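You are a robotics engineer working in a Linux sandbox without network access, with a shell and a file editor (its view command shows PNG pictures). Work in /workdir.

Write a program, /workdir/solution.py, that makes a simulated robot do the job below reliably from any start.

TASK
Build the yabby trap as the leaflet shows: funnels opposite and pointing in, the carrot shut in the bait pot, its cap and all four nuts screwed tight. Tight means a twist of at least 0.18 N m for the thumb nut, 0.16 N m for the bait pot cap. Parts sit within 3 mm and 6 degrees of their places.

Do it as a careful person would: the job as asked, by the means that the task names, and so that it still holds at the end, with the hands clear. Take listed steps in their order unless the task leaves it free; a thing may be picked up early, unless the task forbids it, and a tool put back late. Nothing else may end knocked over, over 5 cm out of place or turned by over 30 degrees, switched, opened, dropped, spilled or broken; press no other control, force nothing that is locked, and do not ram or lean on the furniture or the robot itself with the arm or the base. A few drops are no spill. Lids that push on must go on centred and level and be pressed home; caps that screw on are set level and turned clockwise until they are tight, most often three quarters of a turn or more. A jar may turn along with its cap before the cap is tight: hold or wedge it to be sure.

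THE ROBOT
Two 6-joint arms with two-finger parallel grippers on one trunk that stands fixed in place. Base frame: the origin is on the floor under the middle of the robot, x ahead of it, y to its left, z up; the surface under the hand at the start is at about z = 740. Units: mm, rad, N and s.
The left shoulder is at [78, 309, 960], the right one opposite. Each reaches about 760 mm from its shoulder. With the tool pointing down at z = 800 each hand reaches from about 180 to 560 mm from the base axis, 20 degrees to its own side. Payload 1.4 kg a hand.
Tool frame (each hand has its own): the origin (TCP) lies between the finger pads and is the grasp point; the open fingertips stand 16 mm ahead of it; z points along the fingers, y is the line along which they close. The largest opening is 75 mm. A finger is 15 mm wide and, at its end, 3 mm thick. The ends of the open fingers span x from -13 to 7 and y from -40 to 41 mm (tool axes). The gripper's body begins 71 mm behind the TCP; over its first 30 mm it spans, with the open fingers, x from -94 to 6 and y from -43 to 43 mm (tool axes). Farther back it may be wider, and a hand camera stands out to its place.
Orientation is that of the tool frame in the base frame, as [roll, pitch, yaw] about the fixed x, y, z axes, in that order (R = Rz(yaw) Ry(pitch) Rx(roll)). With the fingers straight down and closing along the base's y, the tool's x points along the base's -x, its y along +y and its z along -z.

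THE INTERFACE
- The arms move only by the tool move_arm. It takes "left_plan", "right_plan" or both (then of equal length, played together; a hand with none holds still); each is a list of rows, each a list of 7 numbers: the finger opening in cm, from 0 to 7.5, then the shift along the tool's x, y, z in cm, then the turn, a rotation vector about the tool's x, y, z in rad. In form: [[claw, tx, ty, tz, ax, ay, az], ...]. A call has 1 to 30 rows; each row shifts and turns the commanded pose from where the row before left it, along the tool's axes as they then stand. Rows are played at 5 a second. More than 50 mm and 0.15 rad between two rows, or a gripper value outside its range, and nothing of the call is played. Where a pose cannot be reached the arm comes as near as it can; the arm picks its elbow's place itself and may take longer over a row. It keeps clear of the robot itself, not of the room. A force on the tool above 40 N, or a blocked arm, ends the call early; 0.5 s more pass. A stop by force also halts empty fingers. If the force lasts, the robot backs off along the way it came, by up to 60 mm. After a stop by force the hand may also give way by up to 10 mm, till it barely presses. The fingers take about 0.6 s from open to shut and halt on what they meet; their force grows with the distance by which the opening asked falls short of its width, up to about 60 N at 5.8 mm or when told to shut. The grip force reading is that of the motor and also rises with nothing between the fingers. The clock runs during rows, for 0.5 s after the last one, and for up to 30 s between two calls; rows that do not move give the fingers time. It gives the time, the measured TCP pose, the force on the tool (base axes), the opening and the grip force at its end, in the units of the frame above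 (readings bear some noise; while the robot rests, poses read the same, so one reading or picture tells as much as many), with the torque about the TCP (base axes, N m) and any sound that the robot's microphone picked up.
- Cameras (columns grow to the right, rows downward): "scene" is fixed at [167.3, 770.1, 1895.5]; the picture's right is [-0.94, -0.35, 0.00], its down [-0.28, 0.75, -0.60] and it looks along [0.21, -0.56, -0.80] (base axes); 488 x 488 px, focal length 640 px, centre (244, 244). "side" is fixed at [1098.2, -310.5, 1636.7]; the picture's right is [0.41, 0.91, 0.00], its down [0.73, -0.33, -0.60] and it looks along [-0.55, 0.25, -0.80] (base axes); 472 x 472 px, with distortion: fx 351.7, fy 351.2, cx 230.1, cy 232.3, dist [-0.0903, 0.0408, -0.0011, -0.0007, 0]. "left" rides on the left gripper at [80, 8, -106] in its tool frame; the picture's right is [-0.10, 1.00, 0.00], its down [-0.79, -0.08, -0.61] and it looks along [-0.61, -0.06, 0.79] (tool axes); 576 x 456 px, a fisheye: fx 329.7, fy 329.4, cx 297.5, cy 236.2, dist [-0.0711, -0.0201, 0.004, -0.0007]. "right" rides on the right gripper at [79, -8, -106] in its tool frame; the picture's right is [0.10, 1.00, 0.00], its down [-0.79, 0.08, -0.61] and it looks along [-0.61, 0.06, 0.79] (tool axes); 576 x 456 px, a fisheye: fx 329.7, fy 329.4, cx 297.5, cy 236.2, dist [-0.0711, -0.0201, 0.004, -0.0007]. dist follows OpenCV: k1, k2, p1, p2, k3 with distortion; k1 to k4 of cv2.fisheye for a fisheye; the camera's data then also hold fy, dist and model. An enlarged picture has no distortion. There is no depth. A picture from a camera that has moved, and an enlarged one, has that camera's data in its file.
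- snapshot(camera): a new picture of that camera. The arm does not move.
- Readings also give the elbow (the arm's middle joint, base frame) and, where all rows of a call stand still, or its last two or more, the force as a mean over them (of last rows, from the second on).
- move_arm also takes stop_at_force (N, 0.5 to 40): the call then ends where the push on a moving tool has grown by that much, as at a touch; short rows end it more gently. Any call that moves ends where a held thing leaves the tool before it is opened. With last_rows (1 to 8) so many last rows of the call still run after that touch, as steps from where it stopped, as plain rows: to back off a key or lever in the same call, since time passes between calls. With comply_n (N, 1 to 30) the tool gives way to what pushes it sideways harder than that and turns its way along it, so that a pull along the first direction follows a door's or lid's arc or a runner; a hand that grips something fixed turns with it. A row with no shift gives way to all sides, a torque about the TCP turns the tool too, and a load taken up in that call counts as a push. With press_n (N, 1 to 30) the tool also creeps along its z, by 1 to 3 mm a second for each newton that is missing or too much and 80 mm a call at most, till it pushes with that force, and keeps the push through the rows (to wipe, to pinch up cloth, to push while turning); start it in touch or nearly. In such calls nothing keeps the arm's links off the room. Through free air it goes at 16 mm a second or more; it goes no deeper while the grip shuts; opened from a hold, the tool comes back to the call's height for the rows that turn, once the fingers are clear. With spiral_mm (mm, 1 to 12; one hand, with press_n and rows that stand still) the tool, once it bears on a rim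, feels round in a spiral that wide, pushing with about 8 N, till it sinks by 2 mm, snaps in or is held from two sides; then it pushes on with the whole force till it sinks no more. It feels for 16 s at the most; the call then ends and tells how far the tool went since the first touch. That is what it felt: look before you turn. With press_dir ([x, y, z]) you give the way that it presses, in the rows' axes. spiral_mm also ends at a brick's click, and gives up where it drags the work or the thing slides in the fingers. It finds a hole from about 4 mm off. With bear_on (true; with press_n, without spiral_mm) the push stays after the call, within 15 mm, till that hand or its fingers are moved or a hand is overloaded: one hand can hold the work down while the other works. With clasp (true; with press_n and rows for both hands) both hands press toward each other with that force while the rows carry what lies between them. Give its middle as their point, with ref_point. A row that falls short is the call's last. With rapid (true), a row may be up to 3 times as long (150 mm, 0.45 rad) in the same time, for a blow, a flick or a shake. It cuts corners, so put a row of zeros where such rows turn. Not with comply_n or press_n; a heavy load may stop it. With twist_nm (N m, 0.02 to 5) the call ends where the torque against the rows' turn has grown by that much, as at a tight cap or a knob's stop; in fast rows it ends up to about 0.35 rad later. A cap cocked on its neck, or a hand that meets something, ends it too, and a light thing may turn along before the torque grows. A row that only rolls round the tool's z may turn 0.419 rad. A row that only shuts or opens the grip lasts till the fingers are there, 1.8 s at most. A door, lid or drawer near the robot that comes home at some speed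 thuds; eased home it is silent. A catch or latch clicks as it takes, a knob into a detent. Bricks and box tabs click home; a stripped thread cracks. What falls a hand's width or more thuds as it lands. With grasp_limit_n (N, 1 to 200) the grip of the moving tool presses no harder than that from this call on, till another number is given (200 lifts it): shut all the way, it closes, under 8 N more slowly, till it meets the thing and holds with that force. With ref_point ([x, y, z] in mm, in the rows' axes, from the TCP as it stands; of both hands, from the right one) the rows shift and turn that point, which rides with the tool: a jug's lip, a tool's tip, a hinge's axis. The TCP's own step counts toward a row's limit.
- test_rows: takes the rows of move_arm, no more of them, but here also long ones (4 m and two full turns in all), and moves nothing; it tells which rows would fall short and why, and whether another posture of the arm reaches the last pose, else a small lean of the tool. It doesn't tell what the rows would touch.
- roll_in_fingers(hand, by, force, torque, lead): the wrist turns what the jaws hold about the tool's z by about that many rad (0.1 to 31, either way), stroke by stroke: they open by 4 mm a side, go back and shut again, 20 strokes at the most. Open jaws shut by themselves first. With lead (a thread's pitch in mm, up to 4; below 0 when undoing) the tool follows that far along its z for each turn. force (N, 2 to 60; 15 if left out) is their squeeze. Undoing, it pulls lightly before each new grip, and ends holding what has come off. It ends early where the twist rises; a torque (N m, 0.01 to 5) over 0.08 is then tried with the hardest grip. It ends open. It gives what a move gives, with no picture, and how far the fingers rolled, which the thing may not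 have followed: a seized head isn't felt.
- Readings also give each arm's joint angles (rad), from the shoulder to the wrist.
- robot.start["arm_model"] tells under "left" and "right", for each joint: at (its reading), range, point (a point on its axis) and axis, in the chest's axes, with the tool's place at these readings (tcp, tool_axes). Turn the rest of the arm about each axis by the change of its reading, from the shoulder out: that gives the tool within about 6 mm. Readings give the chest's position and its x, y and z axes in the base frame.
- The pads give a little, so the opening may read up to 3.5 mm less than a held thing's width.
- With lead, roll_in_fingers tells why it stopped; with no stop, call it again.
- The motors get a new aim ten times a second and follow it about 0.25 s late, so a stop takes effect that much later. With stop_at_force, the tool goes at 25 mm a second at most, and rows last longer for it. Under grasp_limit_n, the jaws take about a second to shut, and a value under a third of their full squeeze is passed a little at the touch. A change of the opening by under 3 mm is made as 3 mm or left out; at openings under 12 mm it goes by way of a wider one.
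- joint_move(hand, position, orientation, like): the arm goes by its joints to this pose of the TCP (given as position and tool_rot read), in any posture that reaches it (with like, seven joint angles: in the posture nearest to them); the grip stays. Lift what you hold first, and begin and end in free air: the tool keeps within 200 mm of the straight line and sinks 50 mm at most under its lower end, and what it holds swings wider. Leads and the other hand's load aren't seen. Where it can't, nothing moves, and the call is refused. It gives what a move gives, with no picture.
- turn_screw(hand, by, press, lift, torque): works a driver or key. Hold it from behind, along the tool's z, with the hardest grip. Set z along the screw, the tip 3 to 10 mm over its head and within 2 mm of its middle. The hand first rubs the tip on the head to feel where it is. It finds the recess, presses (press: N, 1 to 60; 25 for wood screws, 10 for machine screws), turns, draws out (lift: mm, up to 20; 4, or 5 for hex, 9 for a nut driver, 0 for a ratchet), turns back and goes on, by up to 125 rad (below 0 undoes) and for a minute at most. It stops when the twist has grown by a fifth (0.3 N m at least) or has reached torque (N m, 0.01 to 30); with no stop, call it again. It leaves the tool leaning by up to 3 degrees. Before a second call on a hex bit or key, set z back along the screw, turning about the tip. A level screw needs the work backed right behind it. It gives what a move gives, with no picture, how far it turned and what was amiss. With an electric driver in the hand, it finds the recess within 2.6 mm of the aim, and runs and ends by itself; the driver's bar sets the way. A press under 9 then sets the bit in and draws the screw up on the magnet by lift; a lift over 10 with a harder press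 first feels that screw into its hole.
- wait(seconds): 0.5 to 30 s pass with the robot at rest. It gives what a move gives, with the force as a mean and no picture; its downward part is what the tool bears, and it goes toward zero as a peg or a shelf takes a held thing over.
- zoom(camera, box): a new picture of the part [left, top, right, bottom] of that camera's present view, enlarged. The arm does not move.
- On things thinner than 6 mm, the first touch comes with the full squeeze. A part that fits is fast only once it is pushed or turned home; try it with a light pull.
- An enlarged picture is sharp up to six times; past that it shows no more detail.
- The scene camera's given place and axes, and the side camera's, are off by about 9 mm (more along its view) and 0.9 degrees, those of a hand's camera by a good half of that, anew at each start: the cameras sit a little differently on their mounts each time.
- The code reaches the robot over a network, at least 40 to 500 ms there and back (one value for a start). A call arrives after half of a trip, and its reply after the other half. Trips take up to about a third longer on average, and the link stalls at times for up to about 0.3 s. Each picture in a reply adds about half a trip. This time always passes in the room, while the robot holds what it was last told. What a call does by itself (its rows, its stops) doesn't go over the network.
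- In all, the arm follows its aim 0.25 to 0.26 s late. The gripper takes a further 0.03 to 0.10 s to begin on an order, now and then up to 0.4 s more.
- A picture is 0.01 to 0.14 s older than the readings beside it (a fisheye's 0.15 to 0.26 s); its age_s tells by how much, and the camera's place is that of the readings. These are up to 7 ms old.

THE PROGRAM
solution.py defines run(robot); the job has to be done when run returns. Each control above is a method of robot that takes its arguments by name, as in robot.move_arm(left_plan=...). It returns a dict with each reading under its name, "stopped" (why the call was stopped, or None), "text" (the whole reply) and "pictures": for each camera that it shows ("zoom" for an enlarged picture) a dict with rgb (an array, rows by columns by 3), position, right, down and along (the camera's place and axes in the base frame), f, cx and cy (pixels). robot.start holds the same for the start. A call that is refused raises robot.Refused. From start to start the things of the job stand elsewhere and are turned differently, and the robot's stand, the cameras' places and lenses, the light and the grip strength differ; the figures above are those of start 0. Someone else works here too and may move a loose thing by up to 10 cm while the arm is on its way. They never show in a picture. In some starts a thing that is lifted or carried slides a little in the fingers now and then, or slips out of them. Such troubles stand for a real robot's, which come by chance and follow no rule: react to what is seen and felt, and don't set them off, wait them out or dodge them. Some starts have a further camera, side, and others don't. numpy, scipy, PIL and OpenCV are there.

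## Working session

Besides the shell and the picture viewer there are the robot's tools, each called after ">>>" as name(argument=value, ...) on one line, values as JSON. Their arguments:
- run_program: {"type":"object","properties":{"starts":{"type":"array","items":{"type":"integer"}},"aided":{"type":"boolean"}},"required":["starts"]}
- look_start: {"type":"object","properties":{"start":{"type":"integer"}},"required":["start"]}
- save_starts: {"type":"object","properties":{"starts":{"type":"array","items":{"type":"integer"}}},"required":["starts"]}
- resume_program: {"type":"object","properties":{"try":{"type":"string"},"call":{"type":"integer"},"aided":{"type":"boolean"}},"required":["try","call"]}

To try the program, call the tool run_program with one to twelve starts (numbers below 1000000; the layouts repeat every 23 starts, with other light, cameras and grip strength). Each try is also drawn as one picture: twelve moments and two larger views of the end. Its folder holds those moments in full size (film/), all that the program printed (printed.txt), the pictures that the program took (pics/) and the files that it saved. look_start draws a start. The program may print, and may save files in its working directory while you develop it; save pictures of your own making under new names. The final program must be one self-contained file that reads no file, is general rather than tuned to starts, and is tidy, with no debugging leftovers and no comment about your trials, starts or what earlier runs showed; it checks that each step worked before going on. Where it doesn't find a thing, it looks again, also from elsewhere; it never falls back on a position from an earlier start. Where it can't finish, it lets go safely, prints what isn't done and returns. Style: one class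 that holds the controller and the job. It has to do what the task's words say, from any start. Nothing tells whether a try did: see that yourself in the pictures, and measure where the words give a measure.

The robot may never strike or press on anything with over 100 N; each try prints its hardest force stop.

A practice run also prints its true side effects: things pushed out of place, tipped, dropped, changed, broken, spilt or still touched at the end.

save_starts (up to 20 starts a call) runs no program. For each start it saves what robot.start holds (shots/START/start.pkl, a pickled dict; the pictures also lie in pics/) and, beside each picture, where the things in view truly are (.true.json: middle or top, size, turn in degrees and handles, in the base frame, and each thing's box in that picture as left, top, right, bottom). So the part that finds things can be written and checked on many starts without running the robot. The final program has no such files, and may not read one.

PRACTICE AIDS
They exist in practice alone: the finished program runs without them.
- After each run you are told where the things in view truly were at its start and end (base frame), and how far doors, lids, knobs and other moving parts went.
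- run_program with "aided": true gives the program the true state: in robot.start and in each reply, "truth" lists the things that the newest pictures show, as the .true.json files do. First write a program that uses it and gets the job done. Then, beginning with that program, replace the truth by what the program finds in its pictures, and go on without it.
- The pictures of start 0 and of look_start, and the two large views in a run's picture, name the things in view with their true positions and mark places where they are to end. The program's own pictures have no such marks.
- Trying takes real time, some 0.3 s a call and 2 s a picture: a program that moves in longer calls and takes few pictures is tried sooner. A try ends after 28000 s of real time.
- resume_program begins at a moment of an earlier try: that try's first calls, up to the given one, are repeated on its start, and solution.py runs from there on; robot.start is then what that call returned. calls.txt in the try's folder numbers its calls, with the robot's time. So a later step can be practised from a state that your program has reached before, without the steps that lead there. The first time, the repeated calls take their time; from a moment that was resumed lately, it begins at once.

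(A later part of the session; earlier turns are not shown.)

```bash
cd /workdir; wc -l src/*; cat src/a_geometry.py
```

```text
  481 src/a_geometry.py
  331 src/b_vision.py
  424 src/c_core.py
  128 src/d_find.py
  318 src/e_handle.py
 1682 total
"""Builds the yabby trap with two soft arms and the cameras on their hands.

One Kalman filter holds the errors of both arms, the mounts of the cameras and the place of
every part; it is fed by fitting edge models of the parts to pictures.  The base is drawn into
the reach of both arms.  Each part is then picked, measured in the hand, felt into its seat and
checked in a picture.  Lengths are in mm, angles in rad, forces in N.
"""
import itertools
import math
from types import SimpleNamespace

import cv2
import numpy as np
from scipy.optimize import linear_sum_assignment
from scipy.sparse.csgraph import dijkstra

PI = math.pi
TABLE = 740.0


# ------------------------------------------------------------------ rigid motions

def spin(axis, angle):
    """Pose(s) turned about the x (0), y (1) or z (2) axis."""
    angle = np.asarray(angle, float)
    pose = np.tile(np.eye(4), angle.shape + (1, 1))
    i, j = (axis + 1) % 3, (axis + 2) % 3
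    pose[..., i, i] = pose[..., j, j] = np.cos(angle)
    pose[..., j, i] = np.sin(angle)
    pose[..., i, j] = -np.sin(angle)
    return pose


def shift(x=0.0, y=0.0, z=0.0):
    """Pose(s) shifted along the axes."""
    x, y, z = np.broadcast_arrays(x, y, z)
    pose = np.tile(np.eye(4), x.shape + (1, 1))
    pose[..., 0, 3], pose[..., 1, 3], pose[..., 2, 3] = x, y, z
    return pose


def inverse(pose):
    return np.linalg.inv(pose)


def motion(vector):
    """The pose of a rotation vector and a shift."""
    pose = shift(*vector[3:])
    pose[:3, :3] = cv2.Rodrigues(np.array(vector[:3], float))[0]
    return pose


def twist(pose):
    """The rotation vector and the shift of a pose."""
    turn = pose[:3, :3]
    axis = np.array([turn[2, 1] - turn[1, 2], turn[0, 2] - turn[2, 0], turn[1, 0] - turn[0, 1]]) / 2
    sine = np.linalg.norm(axis)
    angle = math.atan2(sine, (np.trace(turn) - 1) / 2)
    axis = axis * angle / max(sine, 1e-12) if angle < 3 else cv2.Rodrigues(turn)[0].ravel()
    return np.r_[axis, pose[:3, 3]]


def adjoint(pose):
    """Carries a twist from a body's own axes into those that its pose is given in."""
    turn = pose[:3, :3]
    return np.block([[turn, np.zeros((3, 3))], [np.cross(pose[:3, 3], turn.T).T, turn]])


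def carry(pose, points):
    """Points given in a body's axes, in the axes that its pose(s) is given in."""
    return np.asarray(points, float) @ np.swapaxes(pose[..., :3, :3], -1, -2) + pose[..., None, :3, 3]


def heading(pose):
    return math.atan2(pose[1, 0], pose[0, 0])


def wrap(angle, period=2 * PI):
    return (angle + period / 2) % period - period / 2


def length(vectors):
    return np.sqrt((np.asarray(vectors) ** 2).sum(-1))


def on_table(x, y, yaw=0.0):
    return shift(x, y, TABLE) @ spin(2, yaw)


def between(start, goal, steps):
    """Poses on the straight way to a goal."""
    turn, way = twist(inverse(start) @ goal)[:3], goal[:3, 3] - start[:3, 3]
    return np.array([shift(*(way * part)) @ start @ motion(np.r_[turn * part, 0, 0, 0])
                     for part in np.arange(1, steps + 1) / steps])


# ------------------------------------------------------------------ the arms

SIDE = {"left": 1, "right": -1}
OTHER = {"left": "right", "right": "left"}
DOWN = spin(1, PI)
UPPER_ARM, FOREARM, FOREARM_BEND = 264.0, math.hypot(245, 60), math.atan2(60, 245)
FLANGE_TO_TOOL = np.array([44.0, 0.0, 166.3])
LOWEST = np.array([-2.583, -1.536, FOREARM_BEND + 0.15, -1.536, 0.035, -2.059])
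HIGHEST = np.array([3.019, 2.059, 3.054, 1.536, 3.107, 2.059])
STIFFNESS = np.array([80.0, 80.0, 80.0, 10.0, 10.0, 10.0]) * 1000
FRICTION_LAG = np.array([5.0, 10.5, 5.0, 5.0, 6.0, 5.5]) / 1000
LEVERS = np.array([450, 450, 350, 220, 170, 110])
PLAY = 0.0011
# Typical values and spreads of a joint's offset, play, flex by torque, and backlash by way and by load.
JOINT_ERRORS = np.array([[0] * 6, [0] * 6, [0, 0.7, 1, 6, 3, 0], [-2.3, -0.5, -0.3, 0, -0.7, -0.4],
                         [0, 0, 0, 1, 0.7, 0]]) / 1000
JOINT_SPREADS = np.array([[16] * 6, [PLAY * 1000] * 6, [0.01, 0.7, 1, 4, 4, 0.01], [1.2] + [0.5] * 5,
                          [0.01, 0.01, 0.01, 1, 1, 0.01]]) / 1000
LINK_WEIGHTS = ((1, (0, 0, 130), 15.0), (2, (-50, 0, 120), 10.0), (3, (0, 0, 40), 4.5),
                (4, (0, 0, 20), 4.0), (5, (0, 0, 70), 7.5))


def links(hand, joints):
    """Poses of the six links and of the tool."""
    side, q = SIDE[hand], np.moveaxis(np.asarray(joints, float), -1, 0)
    steps = (shift(60, 300 * side, 960) @ spin(2, -side * q[0]), shift(20) @ spin(1, q[1]),
             shift(z=UPPER_ARM) @ spin(1, q[2]), shift(-60, 0, 245) @ spin(1, q[3]),
             shift(z=74) @ spin(0, side * (PI / 2 - q[4])), spin(2, -side * q[5]), shift(*FLANGE_TO_TOOL))
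    return list(itertools.accumulate(steps, np.matmul))


def solve(hand, tool):
    """Joint angles for tool pose(s), and how far they stay inside their limits."""
    side, turn = SIDE[hand], tool[..., :3, :3]
    wrist = tool[..., :3, 3] - turn @ FLANGE_TO_TOOL - [60, 300 * side, 960]
    bearing = np.arctan2(wrist[..., 1], wrist[..., 0])
    local = spin(2, -bearing)[..., :3, :3] @ turn
    pitch = wrap(np.arctan2(local[..., 0, 2], local[..., 2, 2]) - 2.5) + 2.5
    lean = -np.arcsin(np.clip(local[..., 1, 2], -1, 1))
    rest = (spin(0, -lean) @ spin(1, -pitch))[..., :3, :3] @ local
    roll = np.arctan2(rest[..., 1, 0], rest[..., 0, 0])
    out = length(wrist[..., :2]) - 20 - 74 * np.sin(pitch)
    up = wrist[..., 2] - 74 * np.cos(pitch)
    cosine = (out ** 2 + up ** 2 - UPPER_ARM ** 2 - FOREARM ** 2) / (2 * UPPER_ARM * FOREARM)
    bend = np.arccos(np.clip(cosine, -1, 1))
    shoulder = np.arctan2(out, up) - np.arctan2(FOREARM * np.sin(bend), UPPER_ARM + FOREARM * np.cos(bend))
    elbow = bend + FOREARM_BEND
    joints = np.stack([-side * bearing, shoulder, elbow, pitch - shoulder - elbow,
                       PI / 2 - side * lean, -side * roll], -1)
    return joints, np.minimum(joints - LOWEST, HIGHEST - joints).min(-1)


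def out_from(hand, pose):
    """How far pose(s) lie from the upright axis of a shoulder."""
    return length(pose[..., :2, 3] - [60, 300 * SIDE[hand]])


def joint_twists(hand, frames):
    """Column by column, the twist that each joint gives to the tool, in the room's axes."""
    side = SIDE[hand]
    axes = np.stack([sign * frame[..., :3, k] for frame, k, sign in
                     zip(frames, (2, 1, 1, 1, 0, 2), (-side, 1, 1, 1, -side, -side))], -1)
    points = np.stack([frame[..., :3, 3] for frame in frames[:6]], -1)
    return np.concatenate([axes, np.cross(points, axes, axis=-2)], -2)


def point_rates(twists, point):
    """How a point moves with each of the twists (3 rows)."""
    return np.cross(twists[..., :3, :], point[..., None], axis=-2) + twists[..., 3:, :]


def own_weight(hand, frames):
    """The torque of the arm's weight on each joint, in N m."""
    twists, torque = joint_twists(hand, frames), 0.0
    for link, centre, weight in LINK_WEIGHTS:
        rising = point_rates(twists, carry(frames[link], [centre])[..., 0, :])[..., 2, :]
        torque = torque - weight * rising * (np.arange(6) <= link)
    return torque / 1000


def chain(start, end, radius, spacing=None):
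    """Balls (x, y, z, radius) along a line."""
    count = int(length(np.subtract(end, start)) / (spacing or radius)) + 2
    return np.c_[np.linspace(start, end, count), np.full(count, radius)]


FINGER_Z = np.array([14.9, 5.0, -12.0, -25.0, -40.0, -52.0, -62.0])
FINGER_THICKNESS = np.array([1.75, 3.44, 6.34, 11.63, 17.79, 22.43, 22.71])


def finger_balls():
    """Balls that fill the finger on the tool's +y side when the hand is shut."""
    rows = []
    for z, radius, back in ((12.5, 2.2, -8), (8, 2.5, -13), (3, 2.9, -18), (-3, 3.3, -24), (-10, 4, -31),
                            (-18, 5.5, -40), (-28, 8, -53), (-40, 11, -76), (-54, 13, -104)):
        rows.append(chain((8 - radius, radius - 0.6, z), (back + radius, radius - 0.6, z), radius, 2.4 * radius))
    return np.vstack(rows)


FINGER = finger_balls()
PALM = np.vstack([chain((x, -38, -86), (x, 38, -86), 17, 26) for x in (-10, -33, -56, -79)]
                 + [chain((-44, 0, -115), (-44, 0, -190), 34)])
CAMERA = np.vstack([chain((x, 0, z), (x, 16, z), 8, 17) for x, z in ((88, -108), (95, -117), (86, -124))]
                   + [chain((76, 8, -120), (-10, 0, -133), 8, 16)])
ARM = ((1, chain((0, 0, 60), (0, 0, 264), 48)), (2, chain((-45, 0, 0), (-60, 0, 245), 46)),
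       (3, np.array([[-45.0, 0, 74, 42], [0, 0, 74, 40]])))


def hand_balls(hand, gap):
    """Balls that fill a hand, in the tool's axes; the camera's come last."""
    finger = FINGER + [0, gap / 2, 0, 0]
    return np.vstack([finger, finger * [1, -1, 1, 1], PALM, CAMERA * [1, SIDE[hand], 1, 1]])


def rough_hand_balls(hand, gap):
    """A few large balls that hold a hand."""
    return np.array([[0, 0, 4, gap / 2 + 14], [-15, 0, -25, gap / 2 + 24], [-25, 0, -72, gap / 2 + 38],
                     [-75, 0, -72, gap / 2 + 38], [-44, 0, -140, 42], [-44, 0, -190, 40],
                     [88, 8 * SIDE[hand], -116, 22], [50, 0, -125, 20], [15, 0, -130, 20]])


def carry_balls(pose, balls):
    centres = carry(pose, balls[..., :3])
    return np.concatenate([centres, np.broadcast_to(balls[..., 3:], centres.shape[:-1] + (1,))], -1)


def arm_balls(hand, joints, tool_balls):
    frames = links(hand, joints)
    return np.concatenate([carry_balls(frames[link], balls) for link, balls in ARM + ((6, tool_balls),)], -2)


# ------------------------------------------------------------------ shapes of the parts

SLABS = np.array([[1, 0, 0], [0, 1, 0], [0, 0, 1], [0.7071, 0.7071, 0], [0.7071, -0.7071, 0]])
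ROD_SPAN, ROD_TOP, POST_HEIGHT, WALL_LENGTH, WALL_HEIGHT = 112.0, 142.0, 112.0, 210.0, 105.0
POT_TOP, SOCKET_FLOOR, RIM_THICKNESS, GRIP_HEIGHT = 46.2, 10.0, 6.5, 36.0
POST_TOP = SOCKET_FLOOR + POST_HEIGHT
QUARTERS = spin(2, np.arange(4) * PI / 2)
CORNERS = QUARTERS @ shift(ROD_SPAN, ROD_SPAN)
SLOTS = QUARTERS @ shift(0, -ROD_SPAN, 16)
RACK_SLOTS = shift(0, np.array([-79.0, -25.0, 29.0, 83.0]), 8) @ spin(0, 0.04)


def block(low, high, pose=np.eye(4)):
    """A solid: its pose, and its half widths across the five SLABS."""
    half = np.subtract(high, low) / 2
    return pose @ shift(*np.add(low, half)), np.r_[half, [(half[0] + half[1]) * 0.7071] * 2]


def drum(radius, bottom, top, pose=np.eye(4)):
    return pose @ shift(z=(bottom + top) / 2), np.array([radius, radius, (top - bottom) / 2, radius, radius])


def circle(radius, count=24):
    angles = np.arange(count) * 2 * PI / count
    return np.c_[np.cos(angles), np.sin(angles)] * radius * (1 + (PI / count) ** 2 / 3)


def rectangle(half_x, half_y=None):
    return np.array([[1, 1], [-1, 1], [-1, -1], [1, -1]]) * [half_x, half_y or half_x]


def prism(outline, bottom, top, pose=np.eye(4), creases="", parts="tbv"):
    """Edges of a prism whose outline has the material on its left.

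    An edge is five rows: its two ends, the normals of its two faces, and whether it also shows
    between two lit faces.  The letters name the top, the bottom and the upright edges.
    """
    edges, count = [], len(outline)
    along = np.roll(outline, -1, 0) - outline
    normals = np.c_[along[:, 1], -along[:, 0], np.zeros(count)] / length(along)[:, None]
    for i in range(count):
        here, there = outline[i], outline[(i + 1) % count]
        for part, start, end, face in (("t", (*here, top), (*there, top), (0, 0, 1)),
                                       ("b", (*here, bottom), (*there, bottom), (0, 0, -1)),
                                       ("v", (*here, bottom), (*here, top), normals[i - 1])):
            hollow = part == "v" and np.cross(normals[i - 1], normals[i])[2] < 0
            if part in parts and not hollow:
                edges.append([*carry(pose, [start, end]), pose[:3, :3] @ normals[i], pose[:3, :3] @ face,
                              [part in creases] * 3])
    return edges


def shape(edges, solids, colour=None, weight=0.0, leading=((0, 0, 0),)):
    """The model of a part: edges to see it by, solids and balls that fill it, and the points that enter first."""
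    balls = []
    for pose, half in solids:
        radius = min(max(half[:3].min(), 7.0), 14.0)
        axes = [np.linspace(-span, span, int(span / radius + 1.9)) for span in np.maximum(half[:3] - radius, 0)]
        centres = carry(pose, list(itertools.product(*axes)))
        balls.append(np.c_[centres, np.full(len(centres), radius)])
    return SimpleNamespace(edges=np.array(edges, float), solids=solids, colour=colour, weight=weight,
                           leading=np.array(leading, float),
                           balls=np.vstack(balls) if balls else np.zeros((0, 4)))


def base_shape():
    edges = (prism(rectangle(127), 0, 16, creases="t") + prism(rectangle(100)[::-1], 6, 16, creases="t", parts="t")
             + prism(circle(21.6), 22, POT_TOP, parts="tv")
             + prism(circle(17.6)[::-1], 6, POT_TOP, creases="t", parts="t"))
    solids = [drum(21.6, 0, POT_TOP), block((-100, -100, 0), (100, 100, 6))]
    for quarter, corner in zip(QUARTERS, CORNERS):
        edges += prism(circle(3, 12), 22, ROD_TOP - 1, corner, parts="v")
        edges += prism(circle(2, 8), 0, ROD_TOP, corner, creases="t", parts="t")
        solids += [block((100, -127, 0), (127, 127, 16), quarter), drum(3, 16, ROD_TOP, corner)]
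    return shape(edges, solids)


def post_shape():
    face = [(11, -2.5, 0), (6, -2.5, 0), (6, 2.5, 0), (11, 2.5, 0), (11, 11, 0)]
    outline = carry(QUARTERS, face).reshape(-1, 3)[:, :2]
    edges = (prism(outline, 0, POST_HEIGHT, creases="tb")
             + prism(rectangle(3.5)[::-1], 0, POST_HEIGHT, creases="tb", parts="tb"))
    return shape(edges, [block((-11, -11, 0), (11, 11, POST_HEIGHT))], weight=1.0)


def wall_shape(funnel):
    solids = [block((-WALL_LENGTH / 2, -2, 0), (WALL_LENGTH / 2, 2, WALL_HEIGHT))]
    if funnel:
        solids.append(drum(35, 0, 20, shift(z=WALL_HEIGHT / 2) @ spin(0, -PI / 2)))
    return shape(prism(rectangle(WALL_LENGTH / 2, 1.75), 0, WALL_HEIGHT), solids, "green", 0.5,
                 [(end * WALL_LENGTH / 2, 0, 0) for end in (-1, 1)])


def rack_shape():
    """The rack, which is seen by the four walls that stand in it."""
    edges = [edge for slot in RACK_SLOTS for edge in prism(rectangle(WALL_LENGTH / 2, 1.75), 0, WALL_HEIGHT, slot)]
    solids = [block((-85, -102, 0), (85, 106, 8))] + [block((x, -95, 8), (x + 20, 99, 28)) for x in (-82, 62)]
    return shape(edges, solids, "green")


def rim_shape():
    along_x = shift(z=GRIP_HEIGHT) @ spin(1, PI / 2)
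    edges = prism(rectangle(125), 0, RIM_THICKNESS) + prism(rectangle(99)[::-1], 0, RIM_THICKNESS)
    solids = [drum(13, -28, 28, along_x), drum(3, -108, 108, along_x)]
    for quarter in QUARTERS:
        solids.append(block((99, -125, 0), (125, 125, RIM_THICKNESS), quarter))
    solids += [drum(4, RIM_THICKNESS, GRIP_HEIGHT, shift(x)) for x in (-109, 109)]
    return shape(edges, solids, "black", 2.0, CORNERS[:, :3, 3])


def lathe(profile, pose=np.eye(4), count=36):
    """Outline edges of a convex body turned from (radius, height) pairs that rise."""
    profile = np.array([(0, profile[0][1]), *profile, (0, profile[-1][1])], float)
    slope = np.diff(profile, axis=0)
    normals = np.c_[slope[:, 1], np.zeros(len(slope)), -slope[:, 0]] / length(slope)[:, None]
    corners = np.c_[profile[:, 0] * (1 + (PI / count) ** 2 / 3), np.zeros(len(profile)), profile[:, 1]]
    edges, none = [], np.zeros(3)
    for k in range(count):
        before, here, middle, there = pose @ spin(2, (k + np.array([-0.5, 0, 0.5, 1])) * 2 * PI / count)
        points, faces = carry(here, corners), normals @ middle[:3, :3].T
        for i in range(1, len(profile) - 1):
            edges.append([points[i], carry(there, corners)[i], faces[i - 1], faces[i], none])
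            if i < len(profile) - 2:
                edges.append([points[i], points[i + 1], before[:3, :3] @ normals[i], faces[i], none])
    return edges


def round_shape(profile, colour, weight):
    radius, height = np.max(profile, 0)
    return shape(lathe(profile), [drum(radius, 0, height)], colour, weight)


def fingers_shape(gap):
    """The outlines of the two fingers as the hand's own camera sees them."""
    edges = []
    for side in (-1, 1):
        outer = np.c_[7.87 + (16 - FINGER_Z) * 0.011, gap / 2 + FINGER_THICKNESS, FINGER_Z]
        inner = np.array([[-50, gap / 2 + 1.94, -33.2], [-5.36, gap / 2 - 0.81, 14.9], [7.87, gap / 2 - 0.81, 14.9]])
        for line, outward in ((outer, side), (inner, -side)):
            line = line * [1, side, 1]
            edges += [[start, end, (-1, outward * 0.01, 1), (1, 0, -1), (1, 1, 1)] for start, end in zip(line, line[1:])]
    return shape(edges, [])


SHAPES = {"base": base_shape(), "post": post_shape(), "mesh wall": wall_shape(False),
          "funnel wall": wall_shape(True), "rack": rack_shape(), "rim": rim_shape(), "fingers": fingers_shape(75),
          "nut": round_shape(((13.1, 2.4), (13.1, 12.4)), "brass", 0.4),
          "cap": round_shape(((25.9, 0), (25.9, 22.7), (24.2, 24.4)), "orange", 0.2),
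          "carrot": round_shape(((13.0, 0), (14.6, 9.4), (14.5, 47.5), (13.6, 48.6)), "orange", 0.3)}
KIT = {"base": 1, "rack": 1, "rim": 1, "cap": 1, "carrot": 1, "nut": 4, "post": 4, "mesh wall": 2, "funnel wall": 2}
ROUND = ("nut", "cap", "carrot")
SHELF = (block((-70, -440, 770), (160, 440, 862)), drum(45, 860, 1900))
SQUARE = block((-127, -127, 0), (127, 127, ROD_TOP))
LAYER = block((-200, -900, TABLE), (1000, 900, TABLE + ROD_TOP))


def room_between(solids, balls, far=45.0):
    """The least room, up to a far limit, between the solids and the balls (last two axes)."""
    flat = balls.reshape(-1, 4)
    room = np.full(len(flat), far)
    for pose, half in solids:
        extent = np.abs(pose[:3, :3]) @ half[:3] + far
        near = np.flatnonzero(flat[:, 2] - flat[:, 3] < pose[2, 3] + extent[2])
        for axis in (1, 0):
            near = near[np.abs(flat[near, axis] - pose[axis, 3]) - flat[near, 3] < extent[axis]]
        if len(near):
            beyond = np.abs((flat[near, :3] - pose[:3, 3]) @ (pose[:3, :3] @ SLABS.T)) - half
            distance = np.maximum(length(np.maximum(beyond[:, :3], 0)), beyond.max(1))
            room[near] = np.minimum(room[near], distance - flat[near, 3])
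    return room.reshape(balls.shape[:-1]).min(-1)


def room_to_balls(others, balls):
    """The least room between two sets of balls; the second may have further leading axes."""
    square = ((balls[..., :3] ** 2).sum(-1)[..., None] - 2 * balls[..., :3] @ others[:, :3].T
              + (others[:, :3] ** 2).sum(-1))
    return (np.sqrt(np.maximum(square, 0)) - others[:, 3] - balls[..., 3:]).min((-1, -2))


def hidden(points, solids, balls):
    """Which points (camera axes) lie behind the solids or the balls."""
    distance = length(points)
    rays = points / distance[:, None]
    depth = rays @ balls[:, :3].T
    aside = length(balls[:, :3]) ** 2 - depth ** 2
    covered = ((aside < balls[:, 3] ** 2) & (depth > 0) & (depth < distance[:, None] + balls[:, 3] / 2)).any(1)
    for pose, half in solids:
        normals = pose[:3, :3] @ SLABS.T
        inner = half - 0.4
        if half[3] == half[0]:
            inner = inner * [0.92, 0.92, 1, 0.92, 0.92]
        rate, middle = rays @ normals + 1e-9, pose[:3, 3] @ normals
        first, second = (middle - inner) / rate, (middle + inner) / rate
        enter, leave = np.minimum(first, second).max(1), np.maximum(first, second).min(1)
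        covered |= (enter < leave) & (leave > 0) & (enter < distance)
    return covered


# ------------------------------------------------------------------ how the parts are held and where they go

PAD = np.array([[1.0, 0.0, 9.0]])
BACK_OFF = 60.0
TIGHT = 380.0  # the twist in N mm that a nut or the cap has to stand
ALL_ROUND, BOTH_WAYS = np.arange(24) * PI / 12, (0, PI)
TILTS = np.radians([0, 10, 20, 30, 37, 44, 50])
WALL_PINCH = WALL_HEIGHT - 9


def grasps(points, yaws, tilts, best_tilt, leans=(0.0,)):
    """Tool poses in a part's axes that put the pads on one of the points (x, z, cost), and their costs."""
    rows = np.array([(*point, yaw, tilt, lean) for point in points for yaw in yaws for tilt in tilts for lean in leans])
    x, z, cost, yaw, tilt, lean = rows.T
    poses = spin(2, yaw) @ shift(x, 0, z) @ spin(0, lean) @ spin(1, -tilt) @ DOWN @ shift(*-PAD[0])
    return poses, cost + 2 * (tilt - best_tilt) ** 2 + 2 * lean ** 2


def hold(grasp_set, width, opening, lift, squeeze=200, clear_of=()):
    """A way to hold a part: the grasps, the fingers' gap on it and before it, and how far it is first lifted."""
    poses, costs = grasp_set
    hands = np.vstack([hand_balls(hand, opening) for hand in SIDE])
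    room = np.min([room_between(clear_of, carry_balls(poses @ shift(z=-back), hands)) for back in (0, 30, 60)], 0)
    return SimpleNamespace(grasps=poses[room > 6], costs=(costs + 3 / room)[room > 6], width=width, opening=opening,
                           lift=lift, squeeze=squeeze)


def seats(places, height, yaws, contact):
    """Place by place, the poses on the base that suit a part, and the height at which it first touches."""
    poses = (places @ shift(z=height))[:, None] @ spin(2, np.array(yaws, float))
    return SimpleNamespace(places=poses, contact=contact, rise=contact + 25 - poses[0, 0, 2, 3])


WALL_HOLD = hold(grasps([(x, WALL_PINCH, abs(x) / 80) for x in (0, -25, 25, -50)], BOTH_WAYS, TILTS[:6], 0.35),
                 3, 26, 45)
HOLDS = {"nut": hold(grasps([(0, 9.5, 0)], ALL_ROUND, TILTS, 0), 24, 48, 35),
         "cap": hold(grasps([(0, 17, 0)], ALL_ROUND, TILTS, 0), 51, 75, 35),
         "upright cap": hold(grasps([(0, 17, 0)], ALL_ROUND, [0], 0), 51, 75, 35),
         "carrot": hold(grasps([(0, 45, 0)], ALL_ROUND, TILTS, 0), 28, 54, 35, 20),
         "post": hold(grasps([(0, 80, 0), (0, 95, 0.2), (0, 105, 0.5)], ALL_ROUND[::6], np.r_[TILTS, 0.98, 1.08], 0.45),
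                      22, 48, 30),
         "mesh wall": WALL_HOLD, "funnel wall": WALL_HOLD,
         "give wall": hold(grasps([(-70, WALL_PINCH, 0)], BOTH_WAYS, TILTS[4:5], 0), 3, 26, 45),
         "take wall": hold(grasps([(-50, WALL_PINCH, 0)], BOTH_WAYS, TILTS[5:6], 0), 3, 30, 0),
         "rim": hold(grasps([(x, GRIP_HEIGHT, abs(x) / 60) for x in (0, -10)], BOTH_WAYS, TILTS[:6], 0.2,
                            np.radians(np.arange(-50, 51, 10))), 25, 48, 30),
         "wire": hold(grasps([(x, GRIP_HEIGHT - 1, 0) for x in (-60, -80)], BOTH_WAYS, TILTS, 0.5), 5, 34, 0),
         "base": hold(grasps([(0, 36, 0)], ALL_ROUND, TILTS, 0.5), 43, 75, 0, clear_of=SHAPES["base"].solids[1:])}
MIDDLE = np.eye(4)[None]
# In the leaflet's order.  The rim's handle runs along the funnel walls.
SEATS = {"carrot": seats(MIDDLE, 9, ALL_ROUND, POT_TOP), "cap": seats(MIDDLE, POT_TOP - 1, ALL_ROUND, POT_TOP),
         "post": seats(CORNERS, SOCKET_FLOOR, ALL_ROUND[::6], ROD_TOP),
         "mesh wall": seats(SLOTS[1::2], 0, BOTH_WAYS, POST_TOP), "funnel wall": seats(SLOTS[::2], 0, [0], POST_TOP),
         "rim": seats(MIDDLE, POST_TOP, BOTH_WAYS, ROD_TOP), "nut": seats(CORNERS, 135.5, ALL_ROUND, ROD_TOP)}
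THREADS = {"nut": SimpleNamespace(pitch=1.0, home=130.0, grasp=grasps([(0, 11.5, 0)], [0], [0], 0)[0][0]),
           "cap": SimpleNamespace(pitch=4.0, home=38.0, grasp=grasps([(0, 17, 0)], [0], [0], 0)[0][0])}
```

```bash
cd /workdir; cat src/b_vision.py
```

```text
# ------------------------------------------------------------------ pictures

def camera_pose(picture):
    pose = shift(*picture["position"])
    left, _, right = np.linalg.svd(np.array([picture["right"], picture["down"], picture["along"]]).T)
    pose[:3, :3] = left @ right
    return pose


def project(picture, points):
    """Pixels (column, row) of points given in the camera's axes."""
    aside = length(points[..., :2]) + 1e-9
    angle = np.arctan2(aside, points[..., 2])
    terms = picture.get("dist")
    if picture.get("model") == "fisheye":
        angle = np.minimum(angle, 1.5)
        radius = angle * np.polyval([*terms[::-1], 1], angle ** 2)
    else:
        radius = np.tan(np.minimum(angle, 1.45))
        if terms is not None:
            square = np.minimum(radius ** 2, 1.2)
            radius = radius * (1 + terms[0] * square + terms[1] * square ** 2)
    focal = [picture["f"], picture.get("fy", picture["f"])]
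    return points[..., :2] * (radius / aside)[..., None] * focal + [picture["cx"] - 0.5, picture["cy"] - 0.5]


def in_picture(picture, points, border=3):
    rows, columns = picture["rgb"].shape[:2]
    pixels = project(picture, points)
    inside = (pixels > border).all(-1) & (pixels < [columns - 1 - border, rows - 1 - border]).all(-1)
    return inside & (points[..., 2] > 0.48 * length(points))


def ramp(values, low, high):
    return np.clip((values - low) / (high - low), 0, 1)


def likeness(rgb, colour):
    """From 0 to 1, how much each pixel has the colour."""
    red, green, blue = np.moveaxis(rgb.astype(np.float32) + 6, -1, 0)
    if colour == "green":
        return ramp((green - red) / (green + red), -0.04, 0.22)
    if colour == "orange":
        return ramp((red - green) / (red + green), 0.08, 0.32)
    if colour == "brass":
        return ramp((green - blue) / (green + blue), 0.14, 0.42)
    return ramp(-np.maximum(np.maximum(red, green), blue), -170, -70)


def features(picture, colour):
    """The channels in which a part's edges are sought."""
    cache = picture.setdefault("features", {})
    if colour not in cache:
        rgb = picture["rgb"].astype(np.float32)
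        if colour:
            cache[colour] = (likeness(rgb, colour) * 100)[..., None]
        else:
            red, green, blue = np.moveaxis(rgb, -1, 0)
            cache[colour] = np.dstack([rgb.mean(2), red - blue, green - (red + blue) / 2])
    return cache[colour]


def edge_points(picture, model, pose, scenery, spacing=7.0):
    """Points on the edges of a part (own axes) that show at this pose (camera axes).

    Returned with the edges' directions and a direction that leads out of the part.
    """
    eye = inverse(pose)[:3, 3]
    start, end, first, second, crease = np.moveaxis(model.edges, 1, 0)
    sight = eye - (start + end) / 2
    lit_first, lit_second = (first * sight).sum(1) > 0, (second * sight).sum(1) > 0
    shown = (lit_first != lit_second) | (lit_first & (crease[:, 0] > 0))
    start, end, outward = start[shown], end[shown], (first + second)[shown]
    span = length(np.diff(project(picture, carry(pose, np.stack([start, end], 1))), axis=1))[:, 0]
    total = np.r_[0, np.cumsum(np.minimum(span, 2500) / spacing)]
    marks = np.arange(0.5, total[-1], 1.0)
    edge = np.searchsorted(total, marks) - 1
    part = (marks - total[edge]) / np.diff(total)[edge]
    along = (end - start)[edge]
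    points = start[edge] + along * part[:, None]
    keep = in_picture(picture, carry(pose, points), 5)
    solids = scenery.solids + [(pose @ solid, half) for solid, half in model.solids]
    keep[keep] = ~hidden(carry(pose, points[keep]), solids, scenery.balls)
    return points[keep], (along / length(along)[:, None])[keep], outward[edge][keep]


def edge_pixels(picture, pose, edges):
    """For edge points: pixels, outward normals, rates by a twist of the part, and pixels per mm."""
    points, along, outward = edges
    pixels = project(picture, carry(pose, points))
    by_point = np.stack([project(picture, carry(pose, points + step)) - pixels for step in np.eye(3) * 0.01], -1) * 100
    tangent = np.einsum("nij,nj->ni", by_point, along)
    normals = tangent[:, ::-1] * [1, -1] / (length(tangent)[:, None] + 1e-9)
    normals *= np.where(np.einsum("ni,nij,nj->n", normals, by_point, outward) < 0, -1, 1)[:, None]
    rates = np.concatenate([np.cross(points[:, None], by_point), by_point], -1)
    return pixels, normals, rates, length(np.einsum("ni,nij->nj", normals, by_point))


def edge_strength(change):
    """From the change of the channels along an outward normal (last axis)."""
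    return np.maximum(-change[..., 0], 0) if change.shape[-1] == 1 else length(change)


def nearest_edges(channels, pixels, normals, reach):
    """How far along its normal each point has a likely edge, and that edge's clearness."""
    steps = np.arange(-reach - 2, reach + 3)
    grid = (pixels[:, None, None] + steps[:, None, None] * normals[:, None, None]
            + np.arange(-2, 3)[:, None] * (normals[:, ::-1] * [1, -1])[:, None, None]).astype(np.float32)
    grid = grid.reshape(len(pixels), -1, 2)
    values = cv2.remap(channels, grid[..., 0], grid[..., 1], cv2.INTER_LINEAR, borderMode=cv2.BORDER_REPLICATE)
    values = values.reshape(len(pixels), len(steps), 5, -1).mean(2)
    strength = edge_strength(values[:, 2:] - values[:, :-2]) / 2
    before, middle, after = strength[:, :-2], strength[:, 1:-1], strength[:, 2:]
    merit = ((middle >= before) & (middle > after) & (middle > 2.5)) * np.minimum(middle, 25) ** 0.7
    merit = merit * np.exp(-2 * (steps[2:-2] / reach) ** 2)
    best = np.arange(len(pixels)), merit.argmax(1)
    bend = np.minimum(before[best] - 2 * middle[best] + after[best], -1e-6)
    offset = best[1] - reach + np.clip((before[best] - after[best]) / bend / 2, -0.5, 0.5)
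    return offset, (merit[best] > 0) * np.minimum(middle[best] / 10, 1)


def likely_twists(channels, pixels, normals, rates, spread, count):
    """Searches the spread of a part's pose; gives the best twists and the search's grain in pixels."""
    root = np.linalg.cholesky(spread)
    across = np.einsum("ni,nij->nj", normals, rates) @ root
    sizes = np.linalg.svd(across, compute_uv=False) / math.sqrt(len(pixels))
    grain = 1.5
    while np.prod(np.maximum(1, 3 * sizes / grain)) > 5000:
        grain *= 1.2
    if sizes[0] < 1.0:
        return [np.zeros(6)], grain
    small = cv2.GaussianBlur(channels, (0, 0), max(0.3 * grain, 0.7))
    small = cv2.resize(small, None, fx=1.4 / grain, fy=1.4 / grain, interpolation=cv2.INTER_AREA)
    small = small.reshape(small.shape[:2] + (-1,))
    down, right = np.gradient(small, axis=(0, 1))
    angles = np.arange(16) * PI / 8
    maps = []
    for angle in angles:
        facing = edge_strength(right * math.cos(angle) + down * math.sin(angle))
        sideways = length(down * math.cos(angle) - right * math.sin(angle))
        clear = np.maximum(facing - sideways, 0)
        maps.append(np.pad(cv2.GaussianBlur(clear / (clear + 8), (0, 0), 0.8), 1))
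    maps = np.array(maps)
    chosen = np.arange(len(pixels))[::len(pixels) // 120 + 1]
    bins = np.round(np.arctan2(normals[chosen, 1], normals[chosen, 0]) * 8 / PI).astype(int) % 16
    moves = (rates[chosen] @ root * 1.4 / grain).reshape(-1, 6).T.astype(np.float32)
    origin = ((pixels[chosen] + 0.5) * 1.4 / grain + 1).astype(np.float32)

    def merit(draws):
        cells = (origin + (draws.astype(np.float32) @ moves).reshape(len(draws), -1, 2)).astype(np.int32)
        found = maps[bins, cells[..., 1].clip(0, maps.shape[1] - 1), cells[..., 0].clip(0, maps.shape[2] - 1)]
        return found.mean(1) * np.exp(-0.008 * (draws ** 2).sum(1))

    axes = np.linalg.svd(across, full_matrices=False)[2]
    random = np.random.default_rng(0)
    widths = 1.4 * (sizes > 0.3 * grain)
    draws = random.normal(size=(int(np.prod(np.maximum(1, 3 * sizes / grain)) * 4) + 200, 6)) * widths @ axes
    scores, best = merit(draws), []
    while len(best) < count and scores.max() > 0.6 * (best[0][1] if best else 0):
        top = draws[scores.argmax()]
        near = top + random.normal(size=(150, 6)) * np.minimum(widths, 0.5 * grain / (sizes + 1e-9)) @ axes
        near = np.vstack([top, near])
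        best.append((near[merit(near).argmax()], scores.max()))
        scores[length((draws - top) @ axes.T * sizes) < 2.5 * grain] = -1
    return [root @ draw for draw, _ in best], grain


def refine(picture, model, expected, spread, pose, scenery, grain):
    """Draws a pose onto the picture's edges; the part may look a little stouter or leaner than its model."""
    channels, prior = features(picture, model.colour), np.linalg.inv(spread)
    reaches = [int(reach) for reach in grain * 2.5 * 0.62 ** np.arange(8) if reach > 4] + [4, 3, 3]
    stout = 0.0
    for round_, reach in enumerate(reaches):
        if round_ in (0, len(reaches) - 3):
            edges = edge_points(picture, model, pose, scenery)
            if len(edges[0]) < 8:
                return None
        pixels, normals, rates, scale = edge_pixels(picture, pose, edges)
        swell = np.hypot(0.55 if model.colour else 0.25, 0.18 * scale)
        offset, clearness = nearest_edges(channels, pixels + normals * (swell * stout)[:, None], normals, reach)
        across = np.einsum("ni,nij->nj", normals, rates)
        noise = np.hypot(max(0.18 * reach, 0.5), 0.12 * scale)
        away, miss, offset = twist(inverse(expected) @ pose), offset / noise, offset + swell * stout
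        for soft in (3.0, 1.5, 1.5):
            weight = clearness / noise ** 2 / (1 + (miss / soft) ** 2) ** 2 * min(1, (60 / len(miss)) ** 0.5)
            share = weight * swell / (weight @ swell ** 2 + 1)
            weighted = weight[:, None] * (across - np.outer(swell, share @ across))
            information, pull = weighted.T @ across, weighted.T @ offset
            step = np.linalg.solve(information + prior, pull - prior @ away)
            stout = share @ (offset - across @ step)
            miss = (offset - across @ step - swell * stout) / noise
        seen = pose @ motion(np.linalg.solve(information + prior * 1e-3, pull + prior @ step * 1e-3))
        pose = pose @ motion(step)
    agrees = clearness * np.exp(-miss ** 2 / 4)
    away = twist(inverse(expected) @ pose)
    return SimpleNamespace(pose=pose, seen=seen, information=information, match=agrees.mean(), points=len(agrees),
                           surprise=math.sqrt(away @ prior @ away + stout ** 2), pixels=pixels, agrees=agrees, stout=stout)


def fit_edges(picture, model, expected, spread, scenery):
    """The pose (camera axes) near the expected one at which a part's edges best match the picture."""
    edges = edge_points(picture, model, expected, scenery)
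    if len(edges[0]) < 8:
        return None
    pixels, normals, rates, _ = edge_pixels(picture, expected, edges)
    twists, grain = likely_twists(features(picture, model.colour), pixels, normals, rates, spread, 4)
    fits = [refine(picture, model, expected, spread, expected @ motion(guess), scenery, grain) for guess in twists]
    return max(filter(None, fits), default=None,
               key=lambda fit: fit.match * min(1, fit.points / len(pixels)) ** 0.5 - 0.006 * fit.surprise ** 2)


# ------------------------------------------------------------------ first sight of things

CELL = 3.0
CELLS = np.moveaxis(np.mgrid[-150:1000:CELL, -850:850:CELL, 0:1][..., 0], 0, -1).astype(np.float32)


def mark(colour, height, width, least, yaws=(0,), doubt=4.0):
    """What shows a part in a top view, the least match that proves it, the yaws to try and the doubt in mm."""
    step = yaws[1] - yaws[0] if len(yaws) > 1 else 2e-4
    return SimpleNamespace(colour=colour, height=height, width=width, least=least, yaws=yaws, doubt=doubt,
                           sigmas=[1e-4, 1e-4, step / 2, 300, 300, 0.05])


MARKS = {"base": mark("orange", 28, 43, 0.55, np.arange(-2.5, 3) * PI / 12, 6),
         "rack": mark("green", 62, 230, 0.4, np.arange(-2, 3) * 0.2, 18),
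         "rim": mark("brass", GRIP_HEIGHT, 26, 0.55, np.arange(-1, 2) * 0.2, 7),
         "cap": mark("orange", 12, 52, 0.65), "carrot": mark("orange", 24, 29, 0.65), "nut": mark("brass", 7, 26, 0.6),
         "post": mark(None, POST_HEIGHT, 22, 0.55, np.arange(3) * PI / 6)}


def disc(diameter):
    return cv2.getStructuringElement(cv2.MORPH_ELLIPSE, (int(diameter / CELL) // 2 * 2 + 1,) * 2)


def sample(picture, channels, points):
    """The values of a picture's channels at points (camera axes)."""
    pixels = project(picture, points).astype(np.float32)
    return cv2.remap(np.ascontiguousarray(channels), pixels[..., 0], pixels[..., 1], cv2.INTER_LINEAR)


def top_view(picture, eye, height):
    """A picture laid out on a level plane over the table, and which of the CELLS it shows."""
    points = carry(inverse(eye) @ shift(z=TABLE + height), CELLS)
    return sample(picture, picture["rgb"], points), in_picture(picture, points)


def post_tops(picture, eye):
    """Pale spots that have an upright shaft under them, the likeliest first."""
    rgb, seen = top_view(picture, eye, POST_HEIGHT)
    red, _, blue = np.moveaxis(rgb.astype(np.float32) + 6, -1, 0)
    pale = cv2.morphologyEx(cv2.GaussianBlur((blue - red) / (blue + red), (0, 0), 1.2), cv2.MORPH_TOPHAT, disc(39))
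    bright = cv2.GaussianBlur(blue, (0, 0), 1.5)
    pale = cv2.GaussianBlur(pale, (0, 0), 1.5) * ramp(bright / cv2.blur(blue, (15, 15)), 0.8, 1.05)
    pale *= ramp(bright, 50, 90) * cv2.erode(seen.astype(np.uint8), disc(15))
    peaks = (pale == cv2.dilate(pale, disc(24))) & (pale > 0.008)
    if not peaks.any():
        return []
    tops = CELLS[peaks] + [0, 0, TABLE + POST_HEIGHT]
    across = np.cross(tops - eye[:3, 3], [0, 0, 1])
    rows = tops[:, None] + (across / length(across)[:, None])[:, None] * np.arange(-18, 19, 1.5)[:, None]
    shafts = np.hstack([rows - [0, 0, down] for down in range(20, 105, 6)])
    shade = sample(picture, picture["rgb"].mean(2).astype(np.float32), carry(inverse(eye), shafts))
    stripes = np.diff(np.log(shade + 10).reshape(len(tops), -1, rows.shape[1]))
    usual = np.median(stripes, 1)
    merit = np.minimum(pale[peaks], 0.06) ** 0.5 * usual.std(1) / (np.abs(stripes - usual[:, None]).mean((1, 2)) + 0.03)
    return [(*tops[k, :2], 0.0) for k in np.argsort(-merit) if merit[k] > 0.18]


def guesses(picture, eye, kind):
    """Places and yaws at which a picture suggests a part, the likeliest first."""
    if kind == "post":
        return post_tops(picture, eye)
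    sign, found = MARKS[kind], []
    rgb, seen = top_view(picture, eye, sign.height)
    orange = seen & (likeness(rgb, "orange") > 0.6)
    mask = seen & (likeness(rgb, sign.colour) > 0.5) & (orange == (sign.colour == "orange"))
    mask = cv2.morphologyEx(mask.astype(np.uint8), cv2.MORPH_OPEN, np.ones((2, 2)), anchor=(0, 0))
    mask = cv2.morphologyEx(mask, cv2.MORPH_CLOSE, disc(sign.width / 3.5))
    for contour in cv2.findContours(mask, cv2.RETR_EXTERNAL, cv2.CHAIN_APPROX_NONE)[0]:
        rim = CELLS[contour[:, 0, 1], contour[:, 0, 0], :2]
        middle, sides, angle = cv2.minAreaRect(rim)
        misfit = abs(min(sides) + CELL - sign.width) / sign.width
        if misfit > 0.35:
            continue
        yaw = 0.0
        if kind == "rim":
            yaw, misfit = math.radians(angle + 90 * (sides[1] > sides[0])), abs(max(sides) - 56)
        elif kind == "rack":
            funnels = orange & (cv2.fillConvexPoly(np.zeros_like(mask), cv2.convexHull(contour), 1) > 0)
            if not funnels.any():
                continue
            x, y = CELLS[funnels].mean(0)[:2] - middle
            yaw = math.atan2(-x, y)
        found.append((misfit, (*middle, yaw)))
    return [guess for _, guess in sorted(found)]


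def hull_of(cells):
    hull = cv2.convexHull(cv2.findNonZero(cells.astype(np.uint8)))
    return cv2.fillConvexPoly(np.zeros(cells.shape, np.uint8), hull, 1) > 0


def cell_of(points):
    """The index of the cells under points."""
    index = np.round((points[..., :2] - CELLS[0, 0, :2]) / CELL).astype(int).clip(0, np.array(CELLS.shape[:2]) - 1)
    return index[..., 0], index[..., 1]


def bare_table(picture, eye, inside):
    """The cells in which a picture shows the same plain surface as inside a patch of the table."""
    rgb, seen = top_view(picture, eye, 0)
    if (seen & inside).sum() < 2000:
        return np.zeros(seen.shape, bool)
    logs = np.log(rgb.astype(np.float32) + 6)
    tint = cv2.blur(logs[..., :2] - logs[..., 1:], (3, 3))
    step = cv2.morphologyEx(cv2.medianBlur(logs[..., 1], 3), cv2.MORPH_GRADIENT, disc(15))
    plain = (length(tint - np.median(tint[seen & inside], 0)) < 0.06) & (step < np.median(step[seen & inside]) + 0.07)
    labels = cv2.connectedComponents(cv2.morphologyEx((plain & seen).astype(np.uint8), cv2.MORPH_OPEN, disc(24)))[1]
    return np.isin(labels, labels[inside]) & (labels > 0)


def table_depth(views, things):
    """For each cell, how far it lies inside the table's edge; from (picture, eye) pairs and points on the table."""
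    inside = np.zeros(CELLS.shape[:2], bool)
    inside[cell_of(things)] = True
    inside = hull_of(inside)
    table = hull_of(inside | (np.sum([bare_table(*view, inside) for view in views], 0) >= 2)).astype(np.uint8)
    return (cv2.distanceTransform(table, cv2.DIST_L2, 5) - cv2.distanceTransform(1 - table, cv2.DIST_L2, 5)) * CELL
```

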